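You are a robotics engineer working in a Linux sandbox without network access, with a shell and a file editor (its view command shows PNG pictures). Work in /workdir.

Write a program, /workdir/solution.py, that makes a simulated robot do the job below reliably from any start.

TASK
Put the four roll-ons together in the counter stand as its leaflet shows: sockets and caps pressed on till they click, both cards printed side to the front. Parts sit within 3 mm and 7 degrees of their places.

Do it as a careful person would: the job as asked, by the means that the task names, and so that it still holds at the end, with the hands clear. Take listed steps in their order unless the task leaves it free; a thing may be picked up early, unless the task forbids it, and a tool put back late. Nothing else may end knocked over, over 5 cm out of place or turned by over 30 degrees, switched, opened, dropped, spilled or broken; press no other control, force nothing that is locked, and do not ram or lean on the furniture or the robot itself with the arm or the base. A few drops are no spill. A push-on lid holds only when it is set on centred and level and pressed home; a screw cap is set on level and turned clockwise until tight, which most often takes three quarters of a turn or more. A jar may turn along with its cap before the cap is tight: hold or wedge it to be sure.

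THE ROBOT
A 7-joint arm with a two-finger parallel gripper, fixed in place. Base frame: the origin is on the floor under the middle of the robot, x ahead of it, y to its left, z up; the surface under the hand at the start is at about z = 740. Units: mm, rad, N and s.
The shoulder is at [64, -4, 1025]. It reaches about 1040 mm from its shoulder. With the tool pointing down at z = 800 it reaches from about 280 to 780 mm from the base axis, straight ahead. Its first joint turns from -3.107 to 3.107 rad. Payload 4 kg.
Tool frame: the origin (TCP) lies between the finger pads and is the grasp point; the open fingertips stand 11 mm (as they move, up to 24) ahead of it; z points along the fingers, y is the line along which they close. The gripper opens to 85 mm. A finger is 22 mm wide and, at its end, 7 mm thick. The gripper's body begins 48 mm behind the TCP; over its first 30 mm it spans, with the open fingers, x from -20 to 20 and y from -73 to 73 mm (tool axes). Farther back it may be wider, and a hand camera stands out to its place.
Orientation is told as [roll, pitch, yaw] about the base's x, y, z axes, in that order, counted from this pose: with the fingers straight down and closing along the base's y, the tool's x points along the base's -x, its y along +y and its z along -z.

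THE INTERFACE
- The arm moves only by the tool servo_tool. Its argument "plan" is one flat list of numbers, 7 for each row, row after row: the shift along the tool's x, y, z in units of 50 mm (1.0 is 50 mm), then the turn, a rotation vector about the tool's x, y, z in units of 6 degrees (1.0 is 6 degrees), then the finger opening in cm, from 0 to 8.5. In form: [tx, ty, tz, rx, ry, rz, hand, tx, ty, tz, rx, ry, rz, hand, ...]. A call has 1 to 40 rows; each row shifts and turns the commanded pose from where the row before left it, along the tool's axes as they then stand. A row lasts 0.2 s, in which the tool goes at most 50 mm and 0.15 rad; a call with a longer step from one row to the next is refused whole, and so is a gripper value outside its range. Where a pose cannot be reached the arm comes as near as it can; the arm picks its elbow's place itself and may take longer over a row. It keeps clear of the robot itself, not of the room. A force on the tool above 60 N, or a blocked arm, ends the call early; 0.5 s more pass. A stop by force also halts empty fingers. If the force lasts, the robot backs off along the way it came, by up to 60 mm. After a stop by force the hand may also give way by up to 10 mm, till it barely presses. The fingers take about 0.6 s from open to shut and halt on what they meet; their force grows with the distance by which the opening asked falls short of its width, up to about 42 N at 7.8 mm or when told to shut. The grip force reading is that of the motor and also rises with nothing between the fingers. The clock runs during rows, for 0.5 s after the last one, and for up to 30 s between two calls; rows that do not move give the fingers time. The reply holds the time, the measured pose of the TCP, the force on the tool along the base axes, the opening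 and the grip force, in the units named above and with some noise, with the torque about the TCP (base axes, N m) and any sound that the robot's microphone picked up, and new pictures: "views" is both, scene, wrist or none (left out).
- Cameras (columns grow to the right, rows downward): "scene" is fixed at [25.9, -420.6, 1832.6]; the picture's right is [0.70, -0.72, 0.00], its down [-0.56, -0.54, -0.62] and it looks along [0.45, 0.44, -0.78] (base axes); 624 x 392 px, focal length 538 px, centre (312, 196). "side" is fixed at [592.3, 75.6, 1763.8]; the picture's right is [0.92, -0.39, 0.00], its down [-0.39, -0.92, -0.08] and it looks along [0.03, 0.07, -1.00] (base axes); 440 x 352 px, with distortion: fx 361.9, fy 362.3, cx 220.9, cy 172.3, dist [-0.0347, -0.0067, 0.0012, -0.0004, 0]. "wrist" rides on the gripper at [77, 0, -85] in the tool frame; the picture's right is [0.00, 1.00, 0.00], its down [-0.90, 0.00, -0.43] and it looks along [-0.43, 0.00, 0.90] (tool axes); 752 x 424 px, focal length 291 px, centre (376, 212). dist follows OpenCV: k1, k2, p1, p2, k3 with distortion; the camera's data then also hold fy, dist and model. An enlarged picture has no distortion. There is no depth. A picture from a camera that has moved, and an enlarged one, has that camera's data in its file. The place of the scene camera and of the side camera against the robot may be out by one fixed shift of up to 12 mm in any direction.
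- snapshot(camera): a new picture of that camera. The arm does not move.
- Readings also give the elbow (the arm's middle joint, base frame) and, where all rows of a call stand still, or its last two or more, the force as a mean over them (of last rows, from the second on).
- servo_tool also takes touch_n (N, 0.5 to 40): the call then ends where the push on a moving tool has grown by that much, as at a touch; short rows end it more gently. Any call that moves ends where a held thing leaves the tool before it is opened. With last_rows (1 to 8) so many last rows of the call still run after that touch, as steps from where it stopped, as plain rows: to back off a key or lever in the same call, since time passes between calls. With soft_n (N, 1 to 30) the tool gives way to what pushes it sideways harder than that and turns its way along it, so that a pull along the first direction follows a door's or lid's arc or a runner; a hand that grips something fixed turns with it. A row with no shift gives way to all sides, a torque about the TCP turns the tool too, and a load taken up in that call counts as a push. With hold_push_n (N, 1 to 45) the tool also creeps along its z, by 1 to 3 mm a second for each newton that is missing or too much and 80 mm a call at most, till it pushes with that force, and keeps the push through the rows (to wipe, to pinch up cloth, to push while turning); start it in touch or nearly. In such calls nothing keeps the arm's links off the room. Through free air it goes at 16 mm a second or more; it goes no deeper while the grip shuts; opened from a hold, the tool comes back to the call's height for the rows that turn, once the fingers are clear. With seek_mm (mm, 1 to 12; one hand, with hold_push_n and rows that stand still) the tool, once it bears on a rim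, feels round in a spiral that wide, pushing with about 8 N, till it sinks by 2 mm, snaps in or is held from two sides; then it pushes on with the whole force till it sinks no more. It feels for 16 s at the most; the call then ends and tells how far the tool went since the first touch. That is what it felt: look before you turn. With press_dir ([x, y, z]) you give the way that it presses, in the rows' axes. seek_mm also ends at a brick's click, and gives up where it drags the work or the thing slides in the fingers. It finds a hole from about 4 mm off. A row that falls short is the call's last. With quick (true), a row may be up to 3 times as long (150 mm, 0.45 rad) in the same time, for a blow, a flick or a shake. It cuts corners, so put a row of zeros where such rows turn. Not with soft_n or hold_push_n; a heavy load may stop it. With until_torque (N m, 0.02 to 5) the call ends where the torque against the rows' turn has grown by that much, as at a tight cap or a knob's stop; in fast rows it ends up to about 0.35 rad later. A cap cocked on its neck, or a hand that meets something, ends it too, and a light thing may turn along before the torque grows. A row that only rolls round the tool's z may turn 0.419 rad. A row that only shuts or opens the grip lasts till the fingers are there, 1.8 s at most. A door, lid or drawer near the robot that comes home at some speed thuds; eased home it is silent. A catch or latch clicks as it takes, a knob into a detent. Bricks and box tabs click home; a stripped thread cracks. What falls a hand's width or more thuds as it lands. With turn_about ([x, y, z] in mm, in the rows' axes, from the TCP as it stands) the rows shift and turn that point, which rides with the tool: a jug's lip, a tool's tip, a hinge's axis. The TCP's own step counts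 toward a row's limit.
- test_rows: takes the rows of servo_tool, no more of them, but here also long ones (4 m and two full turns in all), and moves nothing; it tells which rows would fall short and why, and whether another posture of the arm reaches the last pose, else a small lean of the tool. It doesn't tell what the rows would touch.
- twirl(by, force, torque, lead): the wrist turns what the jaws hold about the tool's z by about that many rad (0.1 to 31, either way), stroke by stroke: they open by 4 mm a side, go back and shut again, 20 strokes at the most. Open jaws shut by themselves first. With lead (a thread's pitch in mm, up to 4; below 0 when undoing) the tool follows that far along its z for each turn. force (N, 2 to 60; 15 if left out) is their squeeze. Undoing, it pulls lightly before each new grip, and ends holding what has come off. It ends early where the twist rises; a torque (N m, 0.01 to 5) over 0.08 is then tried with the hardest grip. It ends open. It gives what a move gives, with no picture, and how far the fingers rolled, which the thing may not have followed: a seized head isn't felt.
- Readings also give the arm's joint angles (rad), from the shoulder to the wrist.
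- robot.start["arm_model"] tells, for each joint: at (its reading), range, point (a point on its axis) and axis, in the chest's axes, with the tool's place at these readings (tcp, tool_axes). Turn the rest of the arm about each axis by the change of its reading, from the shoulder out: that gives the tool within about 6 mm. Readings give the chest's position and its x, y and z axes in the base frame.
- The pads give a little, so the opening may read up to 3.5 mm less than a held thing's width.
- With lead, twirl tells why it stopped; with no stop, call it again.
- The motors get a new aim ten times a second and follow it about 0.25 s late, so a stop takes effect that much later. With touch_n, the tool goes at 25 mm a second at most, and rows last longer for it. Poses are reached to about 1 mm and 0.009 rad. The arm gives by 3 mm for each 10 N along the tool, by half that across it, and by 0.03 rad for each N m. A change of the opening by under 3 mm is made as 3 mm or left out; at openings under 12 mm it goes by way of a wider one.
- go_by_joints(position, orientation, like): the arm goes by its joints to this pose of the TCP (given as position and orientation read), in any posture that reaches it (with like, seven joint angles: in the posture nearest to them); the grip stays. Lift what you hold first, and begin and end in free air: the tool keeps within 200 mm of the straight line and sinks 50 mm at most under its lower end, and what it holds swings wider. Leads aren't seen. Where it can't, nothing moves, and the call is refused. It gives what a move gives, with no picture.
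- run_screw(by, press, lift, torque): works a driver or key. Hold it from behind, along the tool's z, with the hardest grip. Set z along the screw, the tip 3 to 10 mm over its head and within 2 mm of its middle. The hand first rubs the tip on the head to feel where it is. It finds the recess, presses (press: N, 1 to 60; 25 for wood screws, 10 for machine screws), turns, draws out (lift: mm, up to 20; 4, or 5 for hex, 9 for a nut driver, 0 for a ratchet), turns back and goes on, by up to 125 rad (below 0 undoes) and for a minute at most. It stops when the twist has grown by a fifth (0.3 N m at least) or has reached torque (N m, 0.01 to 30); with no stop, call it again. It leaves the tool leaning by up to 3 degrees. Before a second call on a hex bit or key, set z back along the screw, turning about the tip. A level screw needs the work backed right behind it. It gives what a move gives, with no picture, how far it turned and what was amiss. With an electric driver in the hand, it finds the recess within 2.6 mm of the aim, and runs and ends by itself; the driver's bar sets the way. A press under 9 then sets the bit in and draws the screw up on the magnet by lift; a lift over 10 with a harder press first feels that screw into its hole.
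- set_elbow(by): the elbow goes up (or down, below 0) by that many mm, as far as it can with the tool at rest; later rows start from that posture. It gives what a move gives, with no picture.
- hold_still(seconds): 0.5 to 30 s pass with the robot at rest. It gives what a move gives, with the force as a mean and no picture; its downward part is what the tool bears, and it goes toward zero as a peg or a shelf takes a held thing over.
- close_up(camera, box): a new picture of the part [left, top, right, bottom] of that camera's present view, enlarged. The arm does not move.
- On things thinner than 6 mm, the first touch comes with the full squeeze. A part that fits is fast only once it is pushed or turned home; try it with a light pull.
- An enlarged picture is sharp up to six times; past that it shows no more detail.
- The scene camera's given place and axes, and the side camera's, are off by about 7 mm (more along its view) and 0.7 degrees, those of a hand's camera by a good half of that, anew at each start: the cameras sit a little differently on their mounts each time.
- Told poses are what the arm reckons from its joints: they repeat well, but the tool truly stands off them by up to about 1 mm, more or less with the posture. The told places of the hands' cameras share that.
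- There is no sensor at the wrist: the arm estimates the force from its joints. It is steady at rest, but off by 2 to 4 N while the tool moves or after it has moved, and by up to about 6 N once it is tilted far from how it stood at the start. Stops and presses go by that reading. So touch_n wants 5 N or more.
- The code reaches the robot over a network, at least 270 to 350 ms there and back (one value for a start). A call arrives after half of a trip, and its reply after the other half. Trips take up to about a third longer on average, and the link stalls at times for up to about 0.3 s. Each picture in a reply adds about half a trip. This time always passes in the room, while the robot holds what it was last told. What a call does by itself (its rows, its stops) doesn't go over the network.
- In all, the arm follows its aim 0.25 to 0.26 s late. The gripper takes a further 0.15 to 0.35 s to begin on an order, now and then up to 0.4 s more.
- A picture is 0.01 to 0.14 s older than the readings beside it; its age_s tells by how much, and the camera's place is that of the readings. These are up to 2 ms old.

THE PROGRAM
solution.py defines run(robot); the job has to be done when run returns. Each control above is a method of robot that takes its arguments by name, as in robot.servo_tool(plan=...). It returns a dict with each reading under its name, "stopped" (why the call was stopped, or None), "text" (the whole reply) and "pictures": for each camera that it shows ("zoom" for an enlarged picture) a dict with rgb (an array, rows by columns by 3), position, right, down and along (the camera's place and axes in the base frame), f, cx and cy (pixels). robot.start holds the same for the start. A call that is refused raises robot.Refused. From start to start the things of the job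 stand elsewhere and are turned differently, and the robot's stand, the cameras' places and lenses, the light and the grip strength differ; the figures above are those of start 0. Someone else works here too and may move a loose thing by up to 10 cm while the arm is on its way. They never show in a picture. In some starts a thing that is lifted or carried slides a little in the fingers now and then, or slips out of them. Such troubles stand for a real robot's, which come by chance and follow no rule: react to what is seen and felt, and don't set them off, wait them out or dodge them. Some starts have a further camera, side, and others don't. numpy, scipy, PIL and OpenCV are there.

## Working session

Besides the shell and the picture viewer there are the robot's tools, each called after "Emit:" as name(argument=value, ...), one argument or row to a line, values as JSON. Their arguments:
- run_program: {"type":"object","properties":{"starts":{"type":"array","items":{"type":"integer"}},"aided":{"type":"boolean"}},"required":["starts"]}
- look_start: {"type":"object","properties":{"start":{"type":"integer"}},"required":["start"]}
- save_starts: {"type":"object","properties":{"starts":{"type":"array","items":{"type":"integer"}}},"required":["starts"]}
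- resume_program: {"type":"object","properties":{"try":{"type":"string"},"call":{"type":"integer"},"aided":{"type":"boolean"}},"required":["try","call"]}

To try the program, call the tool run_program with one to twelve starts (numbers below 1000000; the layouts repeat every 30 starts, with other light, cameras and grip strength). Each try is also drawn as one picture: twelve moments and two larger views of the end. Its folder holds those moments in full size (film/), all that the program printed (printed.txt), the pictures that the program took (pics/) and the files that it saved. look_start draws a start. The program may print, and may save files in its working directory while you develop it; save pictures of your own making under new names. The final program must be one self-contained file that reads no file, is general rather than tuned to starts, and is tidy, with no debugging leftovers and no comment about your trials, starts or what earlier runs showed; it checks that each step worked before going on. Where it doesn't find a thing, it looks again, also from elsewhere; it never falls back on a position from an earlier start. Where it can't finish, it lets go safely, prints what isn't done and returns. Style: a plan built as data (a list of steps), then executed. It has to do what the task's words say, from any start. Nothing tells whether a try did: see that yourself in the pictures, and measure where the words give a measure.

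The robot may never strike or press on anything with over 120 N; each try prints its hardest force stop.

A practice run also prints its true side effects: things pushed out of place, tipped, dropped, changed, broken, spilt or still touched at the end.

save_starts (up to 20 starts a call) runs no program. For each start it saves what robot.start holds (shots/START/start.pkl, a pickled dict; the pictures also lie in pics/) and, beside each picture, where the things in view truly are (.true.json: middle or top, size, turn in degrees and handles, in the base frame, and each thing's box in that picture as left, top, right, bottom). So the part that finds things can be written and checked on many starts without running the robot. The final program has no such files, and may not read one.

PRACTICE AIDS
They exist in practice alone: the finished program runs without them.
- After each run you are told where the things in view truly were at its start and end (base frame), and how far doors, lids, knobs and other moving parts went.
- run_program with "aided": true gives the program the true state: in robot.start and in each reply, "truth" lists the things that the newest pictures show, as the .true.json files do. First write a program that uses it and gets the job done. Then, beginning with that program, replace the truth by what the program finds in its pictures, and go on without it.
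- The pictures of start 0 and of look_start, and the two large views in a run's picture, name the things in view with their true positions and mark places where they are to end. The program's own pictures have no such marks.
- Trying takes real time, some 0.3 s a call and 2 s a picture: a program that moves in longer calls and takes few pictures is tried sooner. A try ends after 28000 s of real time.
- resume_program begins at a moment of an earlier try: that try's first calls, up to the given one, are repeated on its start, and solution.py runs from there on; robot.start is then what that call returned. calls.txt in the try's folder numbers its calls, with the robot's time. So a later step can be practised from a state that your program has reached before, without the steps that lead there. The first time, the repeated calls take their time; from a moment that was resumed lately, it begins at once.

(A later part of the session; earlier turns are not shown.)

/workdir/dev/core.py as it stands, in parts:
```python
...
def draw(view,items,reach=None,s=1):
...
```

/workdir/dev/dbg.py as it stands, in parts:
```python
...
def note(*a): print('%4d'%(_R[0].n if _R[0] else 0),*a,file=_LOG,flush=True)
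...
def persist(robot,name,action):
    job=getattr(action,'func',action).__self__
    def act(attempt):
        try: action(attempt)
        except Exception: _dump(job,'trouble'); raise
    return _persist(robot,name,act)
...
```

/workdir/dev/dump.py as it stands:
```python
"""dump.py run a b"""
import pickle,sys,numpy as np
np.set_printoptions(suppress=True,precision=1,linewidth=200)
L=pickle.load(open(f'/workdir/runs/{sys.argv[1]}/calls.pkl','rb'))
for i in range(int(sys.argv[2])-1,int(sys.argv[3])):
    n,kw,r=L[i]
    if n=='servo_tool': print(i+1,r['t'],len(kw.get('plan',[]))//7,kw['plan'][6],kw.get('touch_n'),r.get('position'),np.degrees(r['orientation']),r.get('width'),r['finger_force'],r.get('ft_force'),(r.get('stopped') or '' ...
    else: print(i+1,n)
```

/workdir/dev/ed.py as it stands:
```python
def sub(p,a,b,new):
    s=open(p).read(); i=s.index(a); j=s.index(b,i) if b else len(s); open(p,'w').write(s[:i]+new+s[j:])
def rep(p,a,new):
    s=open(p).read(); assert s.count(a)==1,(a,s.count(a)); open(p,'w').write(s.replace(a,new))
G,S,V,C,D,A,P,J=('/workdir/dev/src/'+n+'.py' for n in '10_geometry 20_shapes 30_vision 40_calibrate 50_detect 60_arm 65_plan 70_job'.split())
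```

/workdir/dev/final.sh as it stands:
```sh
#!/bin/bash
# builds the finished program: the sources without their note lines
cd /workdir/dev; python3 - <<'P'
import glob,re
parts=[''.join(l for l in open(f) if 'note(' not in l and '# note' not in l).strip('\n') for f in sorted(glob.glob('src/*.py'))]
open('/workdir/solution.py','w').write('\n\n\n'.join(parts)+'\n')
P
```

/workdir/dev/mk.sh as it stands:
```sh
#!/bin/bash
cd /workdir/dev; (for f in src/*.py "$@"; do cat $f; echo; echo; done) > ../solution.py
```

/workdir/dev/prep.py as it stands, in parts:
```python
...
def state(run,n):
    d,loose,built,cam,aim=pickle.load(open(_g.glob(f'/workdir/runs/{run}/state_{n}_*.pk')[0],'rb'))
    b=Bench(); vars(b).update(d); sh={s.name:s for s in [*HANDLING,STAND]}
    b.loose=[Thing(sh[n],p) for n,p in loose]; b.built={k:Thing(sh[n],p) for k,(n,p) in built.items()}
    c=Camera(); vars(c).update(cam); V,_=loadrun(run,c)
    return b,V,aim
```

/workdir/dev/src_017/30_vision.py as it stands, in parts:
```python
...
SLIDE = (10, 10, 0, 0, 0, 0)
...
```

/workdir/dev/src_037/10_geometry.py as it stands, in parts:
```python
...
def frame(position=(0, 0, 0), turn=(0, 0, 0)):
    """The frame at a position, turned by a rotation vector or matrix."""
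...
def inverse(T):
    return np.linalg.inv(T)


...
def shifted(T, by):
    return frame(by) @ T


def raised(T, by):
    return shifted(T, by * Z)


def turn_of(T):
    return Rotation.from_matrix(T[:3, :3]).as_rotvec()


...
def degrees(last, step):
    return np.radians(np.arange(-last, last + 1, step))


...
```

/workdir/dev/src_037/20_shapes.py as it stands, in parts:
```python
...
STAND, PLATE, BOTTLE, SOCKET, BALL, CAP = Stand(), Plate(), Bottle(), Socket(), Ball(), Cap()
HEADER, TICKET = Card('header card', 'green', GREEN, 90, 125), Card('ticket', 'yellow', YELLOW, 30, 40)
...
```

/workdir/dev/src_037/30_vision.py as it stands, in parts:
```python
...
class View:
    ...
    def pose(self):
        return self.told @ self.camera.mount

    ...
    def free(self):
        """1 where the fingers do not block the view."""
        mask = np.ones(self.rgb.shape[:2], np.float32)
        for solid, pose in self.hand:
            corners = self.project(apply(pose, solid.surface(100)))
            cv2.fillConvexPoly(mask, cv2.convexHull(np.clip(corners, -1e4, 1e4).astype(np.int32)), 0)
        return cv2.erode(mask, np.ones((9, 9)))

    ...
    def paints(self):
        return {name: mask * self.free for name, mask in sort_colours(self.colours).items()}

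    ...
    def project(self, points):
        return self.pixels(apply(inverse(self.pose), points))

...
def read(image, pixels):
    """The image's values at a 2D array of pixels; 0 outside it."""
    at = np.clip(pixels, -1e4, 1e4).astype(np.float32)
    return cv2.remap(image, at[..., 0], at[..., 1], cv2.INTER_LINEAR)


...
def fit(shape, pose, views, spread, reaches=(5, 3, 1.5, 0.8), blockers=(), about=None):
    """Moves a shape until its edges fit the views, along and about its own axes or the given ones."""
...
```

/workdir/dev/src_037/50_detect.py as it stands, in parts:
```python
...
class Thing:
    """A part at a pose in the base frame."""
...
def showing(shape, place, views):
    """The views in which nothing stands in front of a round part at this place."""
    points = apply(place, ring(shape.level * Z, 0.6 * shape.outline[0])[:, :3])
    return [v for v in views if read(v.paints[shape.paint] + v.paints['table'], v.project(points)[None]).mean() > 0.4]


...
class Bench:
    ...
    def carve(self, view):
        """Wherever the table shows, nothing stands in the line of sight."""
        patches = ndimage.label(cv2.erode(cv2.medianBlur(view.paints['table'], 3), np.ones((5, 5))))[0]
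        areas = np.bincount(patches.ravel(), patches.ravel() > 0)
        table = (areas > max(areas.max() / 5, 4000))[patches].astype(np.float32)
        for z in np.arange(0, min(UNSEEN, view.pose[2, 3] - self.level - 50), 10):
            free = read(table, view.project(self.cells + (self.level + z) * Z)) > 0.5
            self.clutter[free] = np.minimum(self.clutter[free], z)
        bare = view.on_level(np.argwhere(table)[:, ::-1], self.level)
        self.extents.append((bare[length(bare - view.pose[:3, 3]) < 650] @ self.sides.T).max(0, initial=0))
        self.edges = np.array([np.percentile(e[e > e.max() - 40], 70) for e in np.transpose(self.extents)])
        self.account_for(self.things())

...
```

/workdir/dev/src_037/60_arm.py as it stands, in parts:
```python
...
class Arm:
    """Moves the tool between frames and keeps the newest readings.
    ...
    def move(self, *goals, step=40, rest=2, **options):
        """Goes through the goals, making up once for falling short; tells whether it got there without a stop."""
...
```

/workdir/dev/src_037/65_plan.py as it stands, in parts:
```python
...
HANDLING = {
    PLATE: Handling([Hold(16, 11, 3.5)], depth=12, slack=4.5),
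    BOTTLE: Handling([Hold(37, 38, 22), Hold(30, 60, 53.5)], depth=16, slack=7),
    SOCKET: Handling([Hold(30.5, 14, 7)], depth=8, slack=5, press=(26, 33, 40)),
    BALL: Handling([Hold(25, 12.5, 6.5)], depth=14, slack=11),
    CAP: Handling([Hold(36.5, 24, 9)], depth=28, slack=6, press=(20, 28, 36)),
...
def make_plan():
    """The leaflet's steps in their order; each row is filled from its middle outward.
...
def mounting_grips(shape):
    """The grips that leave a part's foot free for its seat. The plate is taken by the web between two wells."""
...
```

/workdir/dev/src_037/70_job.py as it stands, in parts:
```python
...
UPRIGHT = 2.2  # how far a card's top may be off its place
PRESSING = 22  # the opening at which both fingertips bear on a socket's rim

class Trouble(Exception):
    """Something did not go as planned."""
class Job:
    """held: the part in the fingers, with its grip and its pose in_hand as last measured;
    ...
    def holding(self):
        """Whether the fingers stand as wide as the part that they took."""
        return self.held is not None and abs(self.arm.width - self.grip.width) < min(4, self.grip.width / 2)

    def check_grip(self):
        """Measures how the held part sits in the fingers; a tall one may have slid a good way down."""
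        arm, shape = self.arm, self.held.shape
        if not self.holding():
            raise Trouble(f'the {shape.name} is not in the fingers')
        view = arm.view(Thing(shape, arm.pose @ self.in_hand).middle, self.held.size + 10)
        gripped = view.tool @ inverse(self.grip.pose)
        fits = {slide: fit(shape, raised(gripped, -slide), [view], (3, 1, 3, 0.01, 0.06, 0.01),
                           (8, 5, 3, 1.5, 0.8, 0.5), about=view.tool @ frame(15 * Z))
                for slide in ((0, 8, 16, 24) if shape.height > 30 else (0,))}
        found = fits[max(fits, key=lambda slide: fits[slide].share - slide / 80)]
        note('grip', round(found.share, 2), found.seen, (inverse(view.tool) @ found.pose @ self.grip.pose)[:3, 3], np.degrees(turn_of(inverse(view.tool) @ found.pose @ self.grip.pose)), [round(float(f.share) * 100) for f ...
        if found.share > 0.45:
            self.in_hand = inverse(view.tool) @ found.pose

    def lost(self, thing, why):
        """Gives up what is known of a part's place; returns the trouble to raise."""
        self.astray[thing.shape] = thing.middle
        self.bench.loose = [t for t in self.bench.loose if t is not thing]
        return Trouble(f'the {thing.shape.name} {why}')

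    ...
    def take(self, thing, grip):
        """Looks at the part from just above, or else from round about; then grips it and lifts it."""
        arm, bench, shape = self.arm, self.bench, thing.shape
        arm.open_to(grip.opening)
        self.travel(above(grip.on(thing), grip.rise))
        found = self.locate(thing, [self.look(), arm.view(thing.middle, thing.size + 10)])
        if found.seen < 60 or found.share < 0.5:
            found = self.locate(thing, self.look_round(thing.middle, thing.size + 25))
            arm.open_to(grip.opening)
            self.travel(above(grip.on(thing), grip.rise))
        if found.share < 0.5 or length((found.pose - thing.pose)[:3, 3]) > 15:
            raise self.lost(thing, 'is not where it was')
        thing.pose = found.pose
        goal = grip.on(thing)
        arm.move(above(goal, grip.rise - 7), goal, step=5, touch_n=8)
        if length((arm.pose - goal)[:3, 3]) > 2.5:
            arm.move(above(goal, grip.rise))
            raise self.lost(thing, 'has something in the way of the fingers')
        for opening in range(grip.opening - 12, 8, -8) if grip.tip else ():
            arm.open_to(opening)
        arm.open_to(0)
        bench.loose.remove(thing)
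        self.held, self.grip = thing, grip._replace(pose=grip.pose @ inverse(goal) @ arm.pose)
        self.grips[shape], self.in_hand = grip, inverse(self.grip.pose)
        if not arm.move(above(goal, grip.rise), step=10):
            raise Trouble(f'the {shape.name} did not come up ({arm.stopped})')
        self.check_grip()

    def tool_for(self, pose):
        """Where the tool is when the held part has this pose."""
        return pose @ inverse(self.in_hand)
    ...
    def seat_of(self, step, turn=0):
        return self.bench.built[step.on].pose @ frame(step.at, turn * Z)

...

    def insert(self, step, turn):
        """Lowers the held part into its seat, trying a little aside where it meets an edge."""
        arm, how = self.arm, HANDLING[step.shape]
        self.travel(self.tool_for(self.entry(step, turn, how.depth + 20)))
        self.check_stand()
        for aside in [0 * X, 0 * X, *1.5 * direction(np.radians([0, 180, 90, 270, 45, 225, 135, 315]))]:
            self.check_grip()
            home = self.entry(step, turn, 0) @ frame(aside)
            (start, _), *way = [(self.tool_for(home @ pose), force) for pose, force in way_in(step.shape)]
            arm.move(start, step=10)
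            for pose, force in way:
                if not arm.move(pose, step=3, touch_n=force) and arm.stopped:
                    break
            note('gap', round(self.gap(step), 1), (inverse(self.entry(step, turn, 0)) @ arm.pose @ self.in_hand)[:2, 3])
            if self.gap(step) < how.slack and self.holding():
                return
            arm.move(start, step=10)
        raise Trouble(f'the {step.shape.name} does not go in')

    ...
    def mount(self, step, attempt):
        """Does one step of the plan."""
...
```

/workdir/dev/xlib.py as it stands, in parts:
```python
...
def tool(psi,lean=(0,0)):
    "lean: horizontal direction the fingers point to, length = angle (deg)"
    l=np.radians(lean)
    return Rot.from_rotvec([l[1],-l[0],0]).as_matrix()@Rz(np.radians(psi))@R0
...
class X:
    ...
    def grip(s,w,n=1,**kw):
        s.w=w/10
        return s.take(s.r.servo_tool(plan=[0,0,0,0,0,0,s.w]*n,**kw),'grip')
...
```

View /workdir/v/a.png

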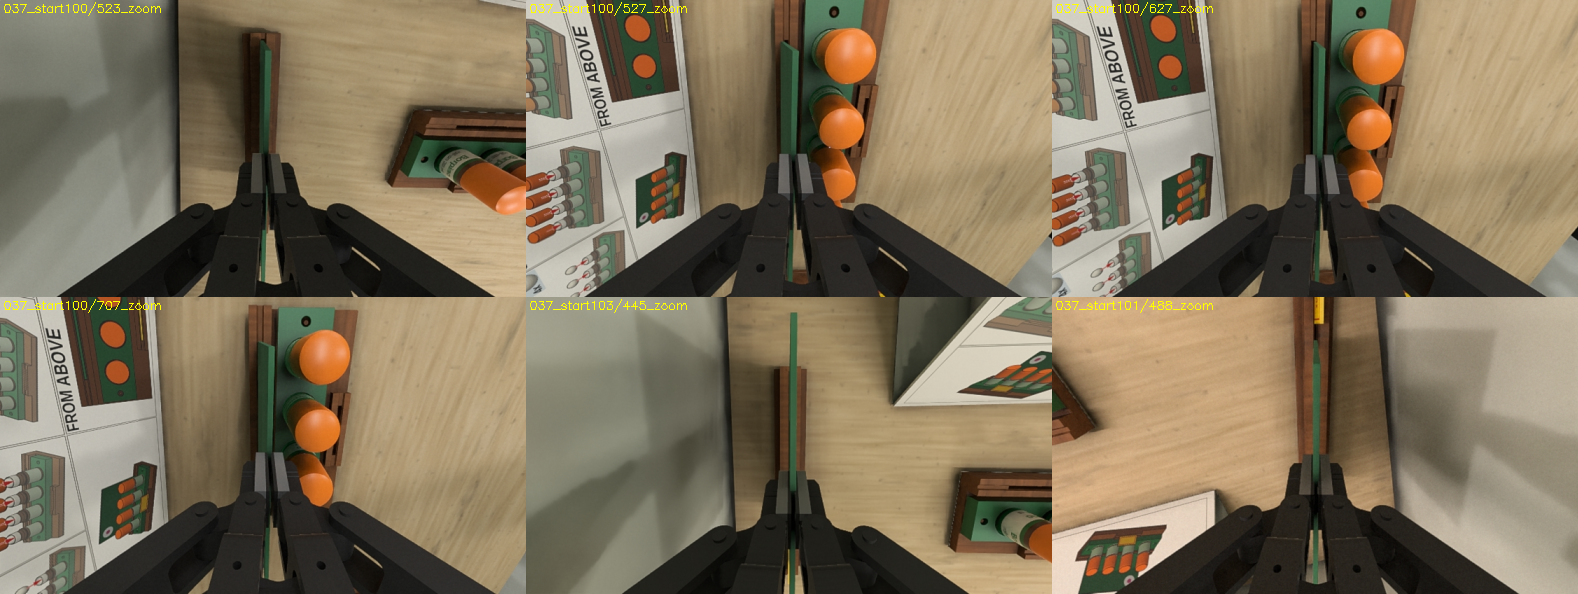

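```bash
cd /workdir/dev; python3 dump.py 037_start100 464 484 | cut -c1-150; cat > /tmp/a.py <<'E'
import sys; sys.path.insert(0,'/workdir/dev')
from prep import *
b,V,aim=state('037_start100',523)
cam=V[472].camera; print(cam.mount[:3,3],np.degrees(turn_of(cam.mount)))
g=[g for g in mounting_grips(HEADER) if g.cost==0]
ims=[]
for k in (472,476,573):
    v=V[k]; print(v.f,v.centre)
    for slide in (0,16):
        P=v.tool@frame((0,0,slide))@inverse(g[1].pose)
        im=draw(v,[(HEADER,P)],s=3); c=int(v.project(v.tool[:3,3])[0]*3)
        ims.append(im[:,c-130:c+130])
cv2.imwrite('/workdir/v/a.png',np.hstack(ims)); print([x.pose for x in g])
E
python3 /tmp/a.py
```

```text
464 snapshot
465 1222.0 1 1.9 None [625.9, 349.6, 958.1] [   0.    -0.5 -148.2] 19.2 0.1 [-0.5, -0.9, -1.3]  
466 1225.1 8 1.9 None [639.8, 351.7, 910.1] [   2.3    0.3 -172.1] 19.2 0.0 [0.2, -0.1, -0.6]  
467 snapshot
468 close_up
469 1230.9 11 1.9 8 [639.4, 349.8, 871.6] [   2.3    0.2 -172.1] 19.2 0.1 [-1.2, 0.7, -0.6]  
470 1232.9 1 0.0 None [640.0, 349.5, 871.7] [   2.5   -0.2 -172.2] 2.8 31.0 [-1.0, 1.4, -1.0]  
471 1235.2 6 0.0 None [639.2, 351.5, 909.7] [   2.6   -0.2 -172.1] 2.8 30.7 [-1.1, -0.5, -1.6]  
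472 close_up
473 1242.4 22 0.0 None [651.1, 2.1, 917.9] [ 0.   0.3 94.8] 3.2 30.9 [-0.3, -0.9, -0.9]  
474 set_elbow
475 snapshot
476 close_up
477 1248.2 4 0.0 None [654.1, 7.6, 930.5] [-2.2  7.6 94.7] 2.8 30.3 [-0.7, -0.1, 1.3]  
478 1250.2 8 0.0 6 [653.8, 5.8, 928.0] [-2.   8.3 94.7] 2.8 30.6 [-1.2, -1.0, -1.0] stopped in row 4: the force on the tool  
479 1252.1 3 0.0 None [654.2, 8.1, 928.2] [-2.1  8.2 94.7] 2.8 30.5 [-1.4, -1.4, -1.1]  
480 close_up
481 1255.2 4 0.0 None [653.4, 5.2, 916.8] [ 0.1  7.1 94.8] 3.2 30.6 [-0.3, -3.3, 4.3]  
482 1257.0 3 0.0 None [654.3, 5.8, 916.5] [-0.1  7.1 94.8] 3.2 31.3 [-1.3, -3.2, 9.4]  
483 1258.7 9 0.0 6 [654.5, 6.5, 916.6] [ 0.1  7.4 94.9] 3.2 30.9 [-0.6, -1.6, -0.4] stopped in row 3: the force on the tool  
484 1260.6 3 0.0 None [652.7, 6.9, 916.6] [ 0.   7.4 94.8] 3.2 30.7 [-0.1, -1.3, 3.3]  
[-5.059  5.093 -1.874] [ 0.098  0.114 -0.111]
314.3 [367.4 194.8]
313.5 [369.  195.4]
311.2 [369.6 197.1]
[array([[ -1.   ,   0.   ,   0.   , -25.   ],
       [  0.   ,   1.   ,   0.   ,   0.   ],
       [ -0.   ,   0.   ,  -1.   , 123.346],
       [  0.   ,   0.   ,   0.   ,   1.   ]]), array([[  1.   ,  -0.   ,  -0.   ,  25.   ],
       [ -0.   ,  -1.   ,   0.   ,  -0.   ],
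       [ -0.   ,   0.   ,  -1.   , 123.346],
       [  0.   ,   0.   ,   0.   ,   1.   ]])]
```

View /workdir/v/a.png

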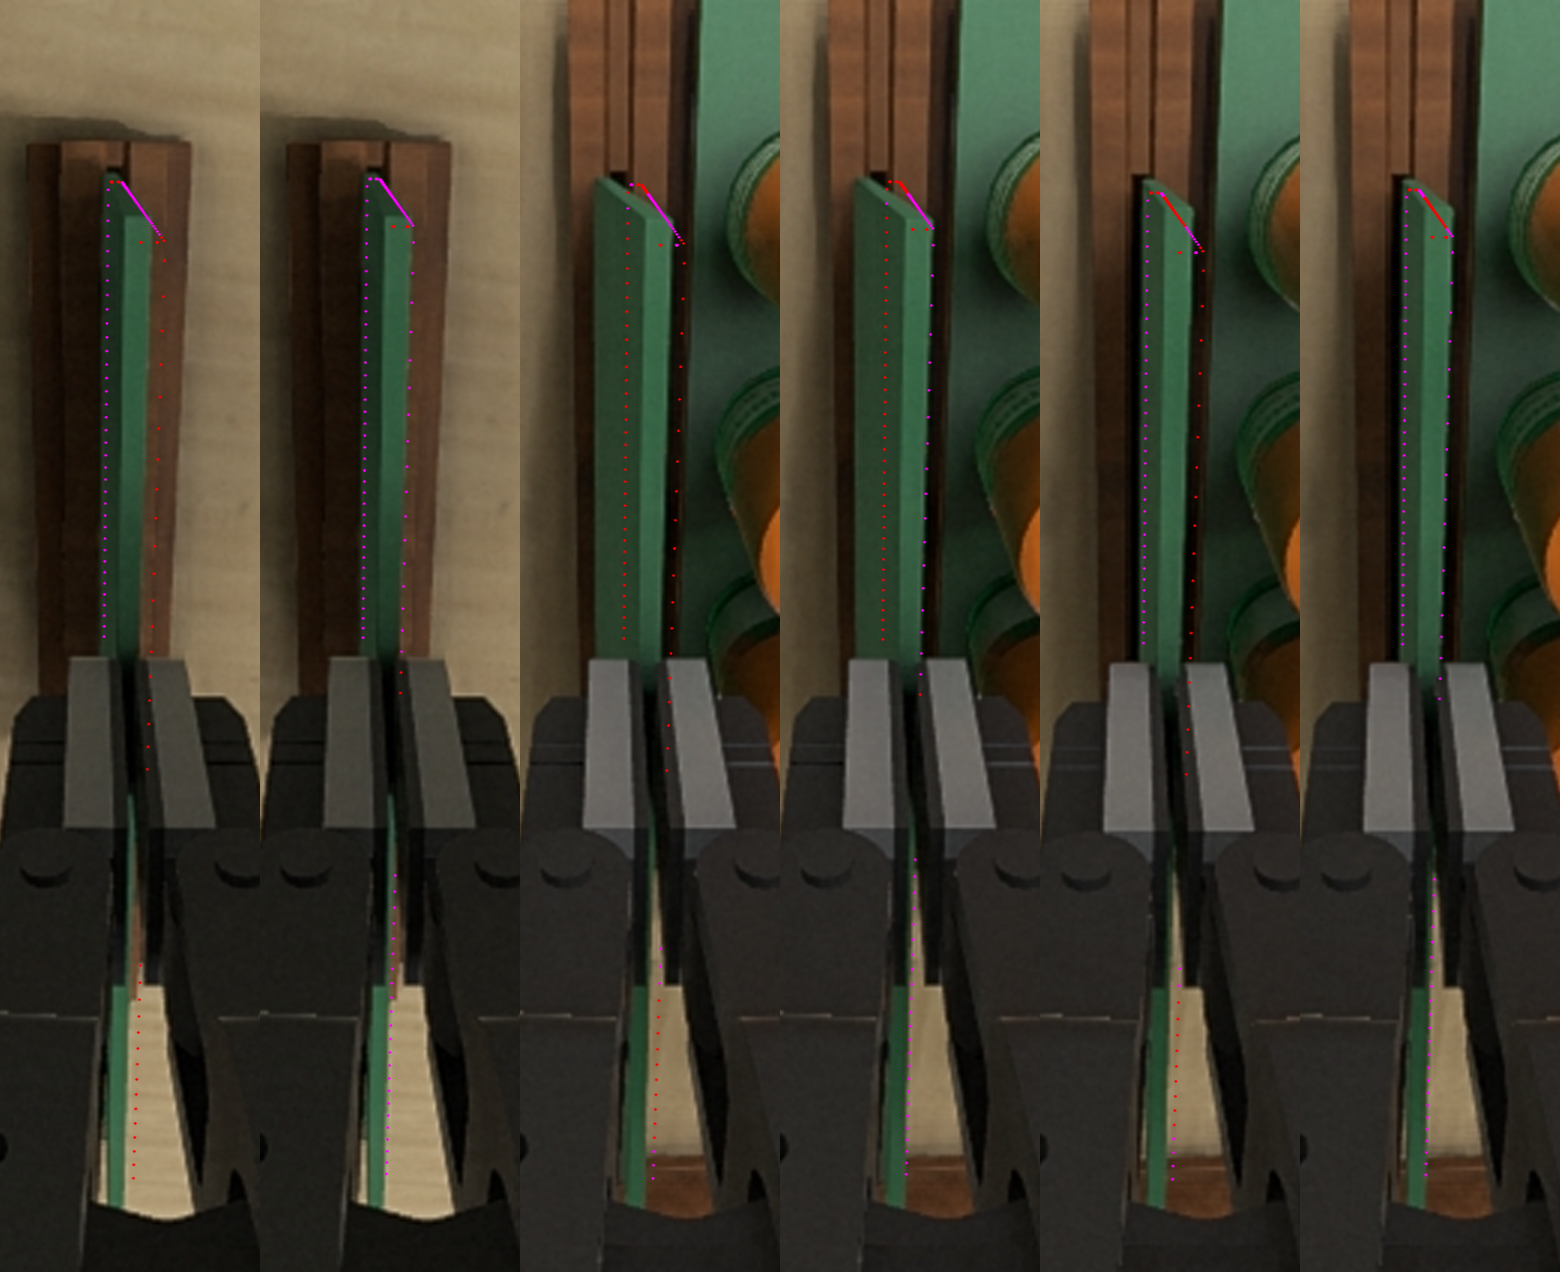

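```bash
cd /workdir/dev
cat > /tmp/e.py <<'E'
import sys; sys.path.insert(0,'/workdir/dev')
from ed import *
# memory: boolean masks
rep(V,'''        """1 where the fingers do not block the view."""
        mask = np.ones(self.rgb.shape[:2], np.float32)
''','''        """True where the fingers do not block the view."""
        mask = np.ones(self.rgb.shape[:2], np.uint8)
''')
rep(V,"return cv2.erode(mask, np.ones((9, 9)))","return cv2.erode(mask, np.ones((9, 9))) > 0")
rep(V,"name: mask * self.free for","name: mask & self.free for")
rep(V,"cv2.remap(image, at","cv2.remap(image.astype(np.float32, copy=False), at")
rep(D,"v.paints[shape.paint] + v.paints['table']","v.paints[shape.paint] | v.paints['table']")
rep(D,"""        patches = ndimage.label(cv2.erode(cv2.medianBlur(view.paints['table'], 3), np.ones((5, 5))))[0]
""","""        patches = ndimage.label(cv2.erode(cv2.medianBlur(np.uint8(view.paints['table']), 3), np.ones((5, 5))))[0]
""")
# cards: feel the foot
rep(J,"""PRESSING = 22""","""SLIDE = 24  # how far a part may slide down in the fingers
PRESSING = 22""")
sub(J,"    def check_grip(self):","    def lost(",'''    def view_held(self):
        return self.arm.view(Thing(self.held.shape, self.arm.pose @ self.in_hand).middle, self.held.size + 10)

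    def check_grip(self):
        """Measures how the held part sits in the fingers; a tall one may have slid a good way down."""
        shape = self.held.shape
        if not self.holding():
            raise Trouble(f'the {shape.name} is not in the fingers')
        if shape is BALL:
            return
        view = self.view_held()
        gripped = view.tool @ inverse(self.grip.pose)
        fits = {slide: fit(shape, raised(gripped, -slide), [view], (3, 1, 3, 0.01, 0.06, 0.01),
                           (8, 5, 3, 1.5, 0.8, 0.5), about=view.tool @ frame(15 * Z))
                for slide in range(0, 1 + SLIDE * (shape.height > 30), 8)}
        found = fits[max(fits, key=lambda slide: fits[slide].share - slide / 80)]
        note('grip', round(found.share, 2), found.seen, (inverse(view.tool) @ found.pose @ self.grip.pose)[:3, 3], np.degrees(turn_of(inverse(view.tool) @ found.pose @ self.grip.pose)), [round(float(f.share) * 100) for f in fits.values()])
        if found.share > 0.45:
            self.in_hand = inverse(view.tool) @ found.pose

''')
rep(J,"""            raise Trouble(f'the {shape.name} did not come up ({arm.stopped})')
        self.check_grip()
""","""            raise Trouble(f'the {shape.name} did not come up ({arm.stopped})')
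        self.check_grip()
        if shape.flat:  # seen edge on, a card does not show how far it has slid: leave room for the worst
            self.in_hand = inverse(self.grip.pose) @ frame(-SLIDE * Z)
""")
rep(J,'''    def insert(self, step, turn):
''','''    def feel_foot(self, step):
        """Stands the held card on the rim of its slot, which levels it and tells how far it has slid."""
        arm, how, gripped = self.arm, HANDLING[step.shape], inverse(self.grip.pose)
        aside = 7 * np.sign(step.at[1]) - (self.grip.pose @ self.in_hand)[1, 3]
        rim = self.seat_of(step) @ frame((0, aside, how.depth), how.lean * X)
        high, low = (rim @ frame(z * Z) @ self.grip.pose for z in (SLIDE + 5, -5))
        arm.move(high, step=10)
        arm.move(low, step=3, touch_n=8)
        self.in_hand = gripped @ frame(-(inverse(rim) @ arm.pose @ gripped)[2, 3] * Z)
        note('felt', (self.grip.pose @ self.in_hand)[2, 3].round(1), round(aside, 1), bool(arm.stopped))
        arm.move(high, step=10)
        view = self.view_held()
        found = fit(step.shape, view.tool @ self.in_hand, [view], (3, 1, 0, 0.02, 0.005, 0.01),
                    (8, 5, 3, 1.5, 0.8, 0.5), about=view.tool @ self.in_hand @ frame(step.shape.height * Z))
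        note('after', round(found.share, 2), found.seen, (inverse(view.tool @ self.in_hand) @ found.pose)[:3, 3], np.degrees(turn_of(inverse(view.tool @ self.in_hand) @ found.pose)))
        if found.share > 0.45:
            self.in_hand = inverse(view.tool) @ found.pose

    def insert(self, step, turn):
''')
rep(J,"""            self.check_grip()
            home =""","""            self.check_grip()
            if step.shape.flat:
                self.feel_foot(step)
            home =""")
E
python3 /tmp/e.py; ./final.sh; python3 lint.py
cat > e13.py <<'E'
# dev only: cards only, gripped too high by a random amount (a slide), taken out again and set in anew
_take=Job.take; _rng=[None]; _slide=[0]; _amove=Arm.move; _aopen=Arm.open_to
def _take2(self,thing,grip):
    if _rng[0] is None: _rng[0]=np.random.default_rng(int(abs(self.arm.robot.start['position'][0])*10))
    s=float(_rng[0].choice([0,12,17,20] if thing.shape is HEADER else [0,0,4,6])); note('SLIDE',s)
    arm=self.arm
    def op(opening):
        if opening==0:
            del arm.open_to
            p=arm.pose.copy(); arm.move(shifted(arm.aim,s*thing.pose[:3,2]),step=5); _aopen(arm,0); arm.pose=shifted(arm.pose,-s*thing.pose[:3,2])
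        else: _aopen(arm,opening)
    arm.open_to=op
    try: _take(self,thing,grip)
    finally: vars(arm).pop('open_to',None)
Job.take=_take2
def _run(robot):
    job,plan=Job(robot),make_plan(); h,t=plan[-3:-1]
    persist(robot,'looking round',job.prepare)
    for k,step in enumerate((h,t,h,t,h,t)):
        if step.name in job.bench.built: job.bench.loose.append(job.bench.built.pop(step.name))
        if not persist(robot,step.name,partial(job.mount,step)): break
    persist(robot,'withdrawing',job.withdraw)
E
./mk.sh dbg.py e13.py; python3 lint.py | head -1
```

```text
undefined []
unused ['_', 'run']
  local edges {'eye'}
self attrs unknown []
undefined []
```

Emit:
run_program(
  starts=[100,101,106,111,4,9],
)

```text
start 100: the program ran to its end; ended at 675 s after 312 calls; force stops 0; side effects: none; picture: runs/038_start100/film.png
truly, at the start (base frame, mm): wooden counter stand middle [608.0, 21.0, 756.0], turned -85.0 degrees; green well plate middle [488.0, 21.0, 748.0], turned -88.0 degrees; green header card middle [615.0, 344.0, 810.0], turned 8.0 degrees; yellow ticket middle [483.0, 323.0, 768.0], turned 8.0 degrees; brown roll-on bottle middle [311.0, 229.0, 772.0], turned -126.0 degrees; white roller ball middle [366.0, 0.0, 752.0], turned -95.0 degrees; brown roll-on bottle middle [791.0, 301.0, 772.0], turned 106.0 degrees; white roller ball middle [390.0, -79.0, 752.0], turned 88.0 degrees; brown roll-on bottle middle [423.0, 248.0, 772.0], turned -65.0 degrees; white roller ball middle [411.0, 98.0, 752.0], turned 99.0 degrees; brown roll-on bottle middle [594.0, 414.0, 772.0], turned 72.0 degrees; white roller ball middle [711.0, 94.0, 752.0], turned -40.0 degrees; white ball socket middle [510.0, 208.0, 750.0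], turned -97.0 degrees; orange cap middle [359.0, -154.0, 760.0], turned -111.0 degrees; white ball socket middle [560.0, 248.0, 750.0], turned -96.0 degrees; orange cap middle [471.0, -237.0, 760.0], turned -84.0 degrees
truly, at the end (base frame, mm): wooden counter stand middle [608.0, 21.0, 756.0], turned -85.0 degrees; green well plate middle [488.0, 21.0, 748.0], turned -88.0 degrees; green header card middle [653.0, 26.0, 818.0], turned -85.0 degrees; yellow ticket middle [562.0, 16.0, 776.0], turned -85.0 degrees; brown roll-on bottle middle [311.0, 229.0, 772.0], turned -126.0 degrees; white roller ball middle [366.0, 0.0, 752.0], turned -95.0 degrees; brown roll-on bottle middle [791.0, 301.0, 772.0], turned 106.0 degrees; white roller ball middle [390.0, -79.0, 752.0], turned 88.0 degrees; brown roll-on bottle middle [423.0, 248.0, 772.0], turned -65.0 degrees; white roller ball middle [411.0, 98.0, 752.0], turned 99.0 degrees; brown roll-on bottle middle [594.0, 414.0, 772.0], turned 72.0 degrees; white roller ball middle [711.0, 94.0, 752.0], turned -40.0 degrees; white ball socket middle [510.0, 208.0, 750.0], turned -97.0 degrees; orange cap middle [359.0, -154.0, 760.0], turned -111.0 degrees; white ball socket middle [560.0, 248.0, 750.0], turned -96.0 degrees; orange cap middle [471.0, -237.0, 760.0], turned -84.0 degrees

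start 101: the program ran to its end; ended at 624 s after 296 calls; force stops 0; side effects: none; picture: runs/038_start101/film.png
truly, at the start (base frame, mm): wooden counter stand middle [609.0, -55.0, 756.0], turned -91.0 degrees; green well plate middle [372.0, 26.0, 748.0], turned -163.0 degrees; green header card middle [726.0, 300.0, 810.0], turned -13.0 degrees; yellow ticket middle [595.0, 328.0, 768.0], turned -13.0 degrees; brown roll-on bottle middle [735.0, 103.0, 772.0], turned 104.0 degrees; white roller ball middle [445.0, -351.0, 752.0], turned 69.0 degrees; brown roll-on bottle middle [411.0, 153.0, 772.0], turned -61.0 degrees; white roller ball middle [486.0, -297.0, 752.0], turned 167.0 degrees; brown roll-on bottle middle [732.0, -46.0, 772.0], turned 179.0 degrees; white roller ball middle [430.0, -97.0, 752.0], turned 90.0 degrees; brown roll-on bottle middle [729.0, 29.0, 772.0], turned 135.0 degrees; white roller ball middle [402.0, -154.0, 752.0], turned 53.0 degrees; white ball socket middle [480.0, 175.0, 750.0], turned -81.0 degrees; orange cap middle [428.0, -216.0, 760.0], turned -115.0 degrees; white ball socket middle [535.0, 146.0, 750.0], turned 115.0 degrees; orange cap middle [554.0, -286.0, 760.0], turned -147.0 degrees
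truly, at the end (base frame, mm): wooden counter stand middle [609.0, -54.0, 756.0], turned -91.0 degrees; green well plate middle [372.0, 26.0, 748.0], turned -163.0 degrees; green header card middle [654.0, -54.0, 818.0], turned -91.0 degrees; yellow ticket middle [563.0, -53.0, 776.0], turned -91.0 degrees; brown roll-on bottle middle [735.0, 103.0, 772.0], turned 104.0 degrees; white roller ball middle [445.0, -351.0, 752.0], turned 69.0 degrees; brown roll-on bottle middle [411.0, 153.0, 772.0], turned -61.0 degrees; white roller ball middle [486.0, -297.0, 752.0], turned 167.0 degrees; brown roll-on bottle middle [732.0, -46.0, 772.0], turned 179.0 degrees; white roller ball middle [430.0, -97.0, 752.0], turned 90.0 degrees; brown roll-on bottle middle [729.0, 29.0, 772.0], turned 135.0 degrees; white roller ball middle [402.0, -154.0, 752.0], turned 53.0 degrees; white ball socket middle [480.0, 175.0, 750.0], turned -81.0 degrees; orange cap middle [428.0, -216.0, 760.0], turned -115.0 degrees; white ball socket middle [535.0, 146.0, 750.0], turned 115.0 degrees; orange cap middle [554.0, -286.0, 760.0], turned -147.0 degrees

start 106: the program ran to its end; ended at 732 s after 343 calls; force stops 0; side effects: none; picture: runs/038_start106/film.png
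truly, at the start (base frame, mm): wooden counter stand middle [657.0, 105.0, 756.0], turned -86.0 degrees; green well plate middle [507.0, 106.0, 748.0], turned -94.0 degrees; green header card middle [677.0, 493.0, 810.0], turned 6.0 degrees; yellow ticket middle [544.0, 478.0, 768.0], turned 6.0 degrees; brown roll-on bottle middle [586.0, 375.0, 772.0], turned 46.0 degrees; white roller ball middle [380.0, -153.0, 752.0], turned 24.0 degrees; brown roll-on bottle middle [781.0, 226.0, 772.0], turned 97.0 degrees; white roller ball middle [504.0, -195.0, 752.0], turned -89.0 degrees; brown roll-on bottle middle [425.0, 282.0, 772.0], turned 176.0 degrees; white roller ball middle [756.0, 30.0, 752.0], turned -100.0 degrees; brown roll-on bottle middle [709.0, 411.0, 772.0], turned -57.0 degrees; white roller ball middle [875.0, -189.0, 752.0], turned 162.0 degrees; white ball socket middle [543.0, 277.0, 750.0], turned -79.0 degrees; orange cap middle [567.0, -139.0, 760.0], turned 175.0 degrees; white ball socket middle [630.0, 281.0, 750.0], turned -88.0 degrees; orange cap middle [633.0, -165.0, 760.0], turned -87.0 degrees
truly, at the end (base frame, mm): wooden counter stand middle [657.0, 105.0, 756.0], turned -86.0 degrees; green well plate middle [507.0, 106.0, 748.0], turned -94.0 degrees; green header card middle [702.0, 109.0, 818.0], turned -86.0 degrees; yellow ticket middle [611.0, 103.0, 776.0], turned -86.0 degrees; brown roll-on bottle middle [586.0, 375.0, 772.0], turned 46.0 degrees; white roller ball middle [380.0, -153.0, 752.0], turned 24.0 degrees; brown roll-on bottle middle [781.0, 226.0, 772.0], turned 97.0 degrees; white roller ball middle [504.0, -195.0, 752.0], turned -89.0 degrees; brown roll-on bottle middle [425.0, 282.0, 772.0],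 turned 176.0 degrees; white roller ball middle [756.0, 30.0, 752.0], turned -100.0 degrees; brown roll-on bottle middle [709.0, 411.0, 772.0], turned -57.0 degrees; white roller ball middle [875.0, -189.0, 752.0], turned 162.0 degrees; white ball socket middle [543.0, 277.0, 750.0], turned -79.0 degrees; orange cap middle [567.0, -139.0, 760.0], turned 175.0 degrees; white ball socket middle [630.0, 281.0, 750.0], turned -88.0 degrees; orange cap middle [633.0, -165.0, 760.0], turned -87.0 degrees

start 111: the program ran to its end; ended at 607 s after 297 calls; force stops 0; side effects: none; picture: runs/038_start111/film.png
truly, at the start (base frame, mm): wooden counter stand middle [611.0, 171.0, 756.0], turned 89.0 degrees; green well plate middle [481.0, 180.0, 748.0], turned -88.0 degrees; green header card middle [609.0, 528.0, 810.0], turned -4.0 degrees; yellow ticket middle [475.0, 534.0, 768.0], turned -4.0 degrees; brown roll-on bottle middle [386.0, 255.0, 772.0], turned -26.0 degrees; white roller ball middle [540.0, 145.0, 752.0], turned 79.0 degrees; brown roll-on bottle middle [638.0, 454.0, 772.0], turned -56.0 degrees; white roller ball middle [752.0, 56.0, 752.0], turned -169.0 degrees; brown roll-on bottle middle [776.0, 496.0, 772.0], turned 30.0 degrees; white roller ball middle [698.0, -114.0, 752.0], turned 85.0 degrees; brown roll-on bottle middle [710.0, 110.0, 772.0], turned -75.0 degrees; white roller ball middle [825.0, -86.0, 752.0], turned -5.0 degrees; white ball socket middle [413.0, 328.0, 750.0], turned -85.0 degrees; orange cap middle [357.0, 8.0, 760.0], turned -93.0 degrees; white ball socket middle [508.0, 367.0, 750.0], turned -67.0 degrees; orange cap middle [579.0, -128.0, 760.0], turned 162.0 degrees
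truly, at the end (base frame, mm): wooden counter stand middle [611.0, 171.0, 756.0], turned 89.0 degrees; green well plate middle [481.0, 180.0, 748.0], turned -88.0 degrees; green header card middle [566.0, 171.0, 818.0], turned 88.0 degrees; yellow ticket middle [657.0, 171.0, 776.0], turned 89.0 degrees; brown roll-on bottle middle [386.0, 255.0, 772.0], turned -26.0 degrees; white roller ball middle [540.0, 145.0, 752.0], turned 79.0 degrees; brown roll-on bottle middle [638.0, 454.0, 772.0], turned -56.0 degrees; white roller ball middle [752.0, 56.0, 752.0], turned -169.0 degrees; brown roll-on bottle middle [776.0, 496.0, 772.0], turned 30.0 degrees; white roller ball middle [698.0, -114.0, 752.0], turned 85.0 degrees; brown roll-on bottle middle [710.0, 110.0, 772.0], turned -75.0 degrees; white roller ball middle [825.0, -86.0, 752.0], turned -5.0 degrees; white ball socket middle [413.0, 328.0, 750.0], turned -85.0 degrees; orange cap middle [357.0, 8.0, 760.0], turned -93.0 degrees; white ball socket middle [508.0, 367.0, 750.0], turned -67.0 degrees; orange cap middle [579.0, -128.0, 760.0], turned 162.0 degrees

start 4: the program ran to its end; ended at 688 s after 326 calls; force stops 0; side effects: none; picture: runs/038_start4/film.png
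truly, at the start (base frame, mm): wooden counter stand middle [615.0, 70.0, 756.0], turned -90.0 degrees; green well plate middle [377.0, 129.0, 748.0], turned 166.0 degrees; green header card middle [738.0, 454.0, 810.0], turned -1.0 degrees; yellow ticket middle [604.0, 454.0, 768.0], turned -1.0 degrees; brown roll-on bottle middle [716.0, 191.0, 772.0], turned -85.0 degrees; white roller ball middle [498.0, -23.0, 752.0], turned 107.0 degrees; brown roll-on bottle middle [413.0, 361.0, 772.0], turned 42.0 degrees; white roller ball middle [730.0, -103.0, 759.0], turned -58.0 degrees; brown roll-on bottle middle [722.0, -20.0, 772.0], turned -76.0 degrees; white roller ball middle [469.0, -322.0, 752.0], turned -80.0 degrees; brown roll-on bottle middle [502.0, 340.0, 772.0], turned 8.0 degrees; white roller ball middle [424.0, 29.0, 752.0], turned -107.0 degrees; white ball socket middle [566.0, 318.0, 750.0], turned -117.0 degrees; orange cap middle [421.0, -140.0, 760.0], turned -17.0 degrees; white ball socket middle [500.0, 285.0, 750.0], turned -74.0 degrees; orange cap middle [509.0, -179.0, 760.0], turned -100.0 degrees
truly, at the end (base frame, mm): wooden counter stand middle [615.0, 70.0, 756.0], turned -90.0 degrees; green well plate middle [377.0, 129.0, 748.0], turned 166.0 degrees; green header card middle [660.0, 71.0, 818.0], turned -90.0 degrees; yellow ticket middle [569.0, 70.0, 776.0], turned -90.0 degrees; brown roll-on bottle middle [716.0, 191.0, 772.0], turned -85.0 degrees; white roller ball middle [498.0, -23.0, 752.0], turned 107.0 degrees; brown roll-on bottle middle [413.0, 361.0, 772.0], turned 42.0 degrees; white roller ball middle [730.0, -103.0, 759.0], turned -58.0 degrees; brown roll-on bottle middle [722.0, -20.0, 772.0],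 turned -76.0 degrees; white roller ball middle [469.0, -322.0, 752.0], turned -80.0 degrees; brown roll-on bottle middle [502.0, 340.0, 772.0], turned 8.0 degrees; white roller ball middle [424.0, 29.0, 752.0], turned -107.0 degrees; white ball socket middle [566.0, 318.0, 750.0], turned -117.0 degrees; orange cap middle [421.0, -140.0, 760.0], turned -17.0 degrees; white ball socket middle [500.0, 285.0, 750.0], turned -74.0 degrees; orange cap middle [509.0, -179.0, 760.0], turned -100.0 degrees

start 9: the program ran to its end; ended at 748 s after 364 calls; force stops 0; side effects: none; picture: runs/038_start9/film.png
truly, at the start (base frame, mm): wooden counter stand middle [615.0, 71.0, 756.0], turned -89.0 degrees; green well plate middle [502.0, 78.0, 748.0], turned 87.0 degrees; green header card middle [643.0, 406.0, 810.0], turned 2.0 degrees; yellow ticket middle [510.0, 398.0, 768.0], turned 2.0 degrees; brown roll-on bottle middle [376.0, 267.0, 772.0], turned 85.0 degrees; white roller ball middle [407.0, -251.0, 752.0], turned 84.0 degrees; brown roll-on bottle middle [390.0, 139.0, 772.0], turned -137.0 degrees; white roller ball middle [563.0, -106.0, 752.0], turned -140.0 degrees; brown roll-on bottle middle [633.0, 333.0, 772.0], turned 17.0 degrees; white roller ball middle [720.0, -83.0, 752.0], turned -15.0 degrees; brown roll-on bottle middle [658.0, 470.0, 772.0], turned -180.0 degrees; white roller ball middle [726.0, 115.0, 752.0], turned -19.0 degrees; white ball socket middle [554.0, 326.0, 750.0], turned -82.0 degrees; orange cap middle [425.0, -196.0, 760.0], turned -75.0 degrees; white ball socket middle [513.0, 258.0, 750.0], turned 18.0 degrees; orange cap middle [581.0, -229.0, 760.0], turned -79.0 degrees
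truly, at the end (base frame, mm): wooden counter stand middle [615.0, 71.0, 756.0], turned -89.0 degrees; green well plate middle [502.0, 78.0, 748.0], turned 87.0 degrees; green header card middle [660.0, 72.0, 818.0], turned -89.0 degrees; yellow ticket middle [569.0, 71.0, 776.0], turned -89.0 degrees; brown roll-on bottle middle [376.0, 267.0, 772.0], turned 85.0 degrees; white roller ball middle [407.0, -251.0, 752.0], turned 84.0 degrees; brown roll-on bottle middle [390.0, 139.0, 772.0], turned -137.0 degrees; white roller ball middle [563.0, -106.0, 752.0], turned -140.0 degrees; brown roll-on bottle middle [633.0, 333.0, 772.0], turned 17.0 degrees; white roller ball middle [720.0, -83.0, 752.0], turned -15.0 degrees; brown roll-on bottle middle [658.0, 470.0, 772.0], turned -180.0 degrees; white roller ball middle [726.0, 115.0, 752.0], turned -19.0 degrees; white ball socket middle [554.0, 326.0, 750.0], turned -82.0 degrees; orange cap middle [425.0, -196.0, 760.0], turned -75.0 degrees; white ball socket middle [513.0, 258.0, 750.0], turned 18.0 degrees; orange cap middle [581.0, -229.0, 760.0], turned -79.0 degrees
ticket: the ticket is not in the fingers
```

```bash
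cd /workdir; for d in runs/038_*; do echo $d; awk '$2=="===="{printf "\n  %s", $3} $2=="SLIDE"{printf " slide %s:", $3} $2=="felt"{printf " felt %s %s %s", $3,$4,($5=="True"?"":"NOTOUCH")} $2=="after"{s=$0; sub(/^[^[]*/,"",s); gsub(/ +/," ",s); printf " after %s %s", $3, s} $2=="gap"{printf " GAP %s |", $3} $2=="TROUBLE"{printf " %s", $0} $2=="slotted"{printf " t%s", $NF}' $d/notes.txt | grep -v "looking\|withdr"; done | cut -c1-420
```

```text
runs/038_start100

  header slide 0.0: felt 0.5 7.5 NOTOUCH after 1.0 [ 0.9 -0.2 0. ] [-0. -0.2 -0. ] GAP -0.1 | t2.7 t9.3 t-0.5 t-0.4
  ticket slide 4.0: felt -4.2 -6.6  after 0.96 [-0.4 -1.9 0. ] [-1.3 0.1 -0. ] GAP -0.5 | t0.7 t0.8
  header slide 12.0: felt -11.5 8.5  after 1.0 [ 0.5 -1.3 0. ] [-0.5 -0.1 0. ] GAP -0.2 | t0.3 t0.4
  ticket slide 4.0: felt -4.0 -6.7  after 0.92 [ 0.5 -1.2 0. ] [-1.1 0. -0.2] GAP -0.1 | t-0.1 t0.6
  header slide 0.0: felt 0.4 5.9  after 0.94 [-0.5 0.8 0. ] [0.3 0.1 0. ] GAP 0.0 | t-0.4 t-0.3
  ticket slide 0.0: felt 0.1 -7.6  after 0.99 [-0.9 0.2 0. ] [-0.2 -0.1 0. ] GAP 0.1 | t-0.2 t0.5
runs/038_start101

  header slide 17.0: felt -16.2 7.7  after 1.0 [-0.2 -1.4 0. ] [-0.6 0. 0.1] GAP -0.4 | t-0.3 t-0.4
  ticket slide 0.0: felt 0.9 -6.9  after 0.97 [-0.4 -0.3 0. ] [-0.6 0.2 0. ] GAP 0.1 | t-0.7 t-0.2
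  header slide 17.0: felt -16.5 7.0  after 1.0 [ 0.9 -0.5 0. ] [-0.3 -0.1 -0. ] GAP -0.4 | t0.2 t0.0
  ticket slide 0.0: felt -0.4 -6.4  after 0.96 [ 0.3 -0.9 0. ] [-0.5 -0. -0.3] GAP -0.5 | t0.7 t1.2
  header slide 12.0: felt -11.2 6.2  after 0.81 [-0.9 1.8 0. ] [ 0.4 0.1 -0.3] GAP 0.0 | t0.0 t-0.3
  ticket slide 4.0: felt -4.4 -6.6  after 0.84 [-0.2 -1.2 0. ] [-2.5 0. 0.3] GAP -0.5 | t-0.7 t-0.2
runs/038_start106

  header slide 20.0: felt -21.7 7.0  after 0.83 [-0.6 -0.3 0. ] [-0. -0. -0.2] GAP 0.1 | t9.9 t-0.1 t0.0
  ticket slide 0.0: felt -2.6 -7.0  after 0.94 [-0.2 -0.4 0. ] [-1.3 0.1 0.5] GAP -0.1 | t0.6 t0.7
  header slide 12.0: felt -11.6 7.7  after 0.96 [ 1.4 -0.8 0. ] [-0.2 -0.1 -0.2] GAP 0.7 | t2.3 t2.1 t1.5
  ticket slide 4.0: felt -4.2 -6.3  after 0.95 [ 0.2 -0.5 0. ] [-1.4 0.1 -0.6] GAP 2.2 | t0.4 t0.1
  header slide 12.0: felt -11.7 7.3  after 0.96 [ 1.8 -0.4 0. ] [-0.1 -0.2 -0.1] GAP 0.5 | t3.4 t3.4 t3.0 t-0.2 t-0.5
  ticket slide 4.0: felt -4.3 -5.9  after 0.64 [ 0. -0.6 0. ] [-1.1 0. 0.5] GAP -0.1 | t0.5 t0.3
runs/038_start111

  header slide 17.0: felt -22.1 8.0  after 0.97 [-0.5 0.5 0. ] [0.2 0. 0.1] GAP 0.2 | t-4.0 t0.2 t0.3
  ticket slide 6.0: felt -7.2 -6.7  after 0.66 [0.4 0.3 0. ] [-0.2 -0. 0.8] GAP -0.1 | t0.4 t0.5
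  header slide 0.0: felt -0.0 6.5  after 0.92 [-0.5 0.1 0. ] [ 0.1 0.1 -0. ] GAP 0.1 | t-0.4 t0.1
  ticket slide 4.0: felt -4.4 -7.2  after 0.72 [-0.2 0.2 0. ] [-0.2 -0.1 0.5] GAP -0.2 | t0.7 t0.7
  header slide 17.0: felt -16.6 7.4  after 0.95 [-0.5 0.2 0. ] [ 0.3 0.1 -0.1] GAP -0.1 | t-0.1 t0.1
  ticket slide 4.0: felt -4.2 -6.8  after 0.87 [-0.4 -0.1 0. ] [-0.2 0. 0.4] GAP -0.0 | t0.6 t0.7
runs/038_start4

  header slide 17.0: felt -13.9 8.1  after 0.9 [1.6 0. 0. ] [ 0.2 -0.1 -0.1] GAP 0.9 | t0.3 t0.0
  ticket slide 0.0: felt 3.7 -7.3 NOTOUCH after 0.98 [-0.4 0.5 0. ] [0.3 0. 0.1] GAP -0.1 | t1.0 t1.0
  header slide 12.0: felt -10.8 6.8  after 0.94 [0.1 0.2 0. ] [-0.2 0. -0. ] GAP 0.1 | t0.3 t0.0
  ticket slide 4.0: felt -3.2 -6.8  after 0.85 [-0.6 -0.3 0. ] [-0.3 0. 0.4] GAP -0.3 | t0.9 t1.0
  header slide 20.0: felt -19.0 6.5  after 0.96 [-0. -0.7 0. ] [-0.3 -0.2 0.1] GAP -0.2 | t2.1 t9.7 t-0.2 t-0.3
  ticket slide 4.0: felt -4.0 -6.2  after 0.85 [-0.1 -1.1 0. ] [-0.6 0.1 0.7] GAP -0.4 | t1.1 t1.0
runs/038_start9

  header slide 12.0: felt -11.6 6.6  after 1.0 [0.4 0.5 0. ] [ 0. -0.1 -0.1] GAP 0.9 | t0.6 t0.1
  ticket slide 6.0:  101 TROUBLE the ticket is not in the fingers
  ticket slide 6.0: felt -6.5 -6.5  after 0.63 [-0.1 -0.1 0. ] [-1.2 -0.1 -0.4] GAP 10.3 | felt -6.4 -5.2  after 0.93 [ 0. -4. 0.3] [-6.6 -0.1 0.2] GAP -0.1 | t0.6 t0.7
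  header slide 12.0: felt -10.7 7.1  after 1.0 [ 0.9 -0.5 0. ] [ 0.1 0. -0.1] GAP 1.1 | t0.4 t0.2
  ticket slide 6.0: felt -6.5 -6.4  after 0.78 [ 0.4 -2.6 0.1] [-3.9 0.2 -0.2] GAP -0.2 | t-3.1 t0.8 t0.7
  header slide 20.0: felt -18.4 7.4  after 0.94 [ 0.6 -3.3 0. ] [-1.3 -0.1 0.1] GAP -0.4 | t-9.4 t0.3 t-0.0
  ticket slide 6.0: felt -6.2 -6.9  after 0.89 [ 0.3 -2.3 0.1] [-3.8 0.1 -0.1] GAP -0.1 | t0.7 t0.8
```

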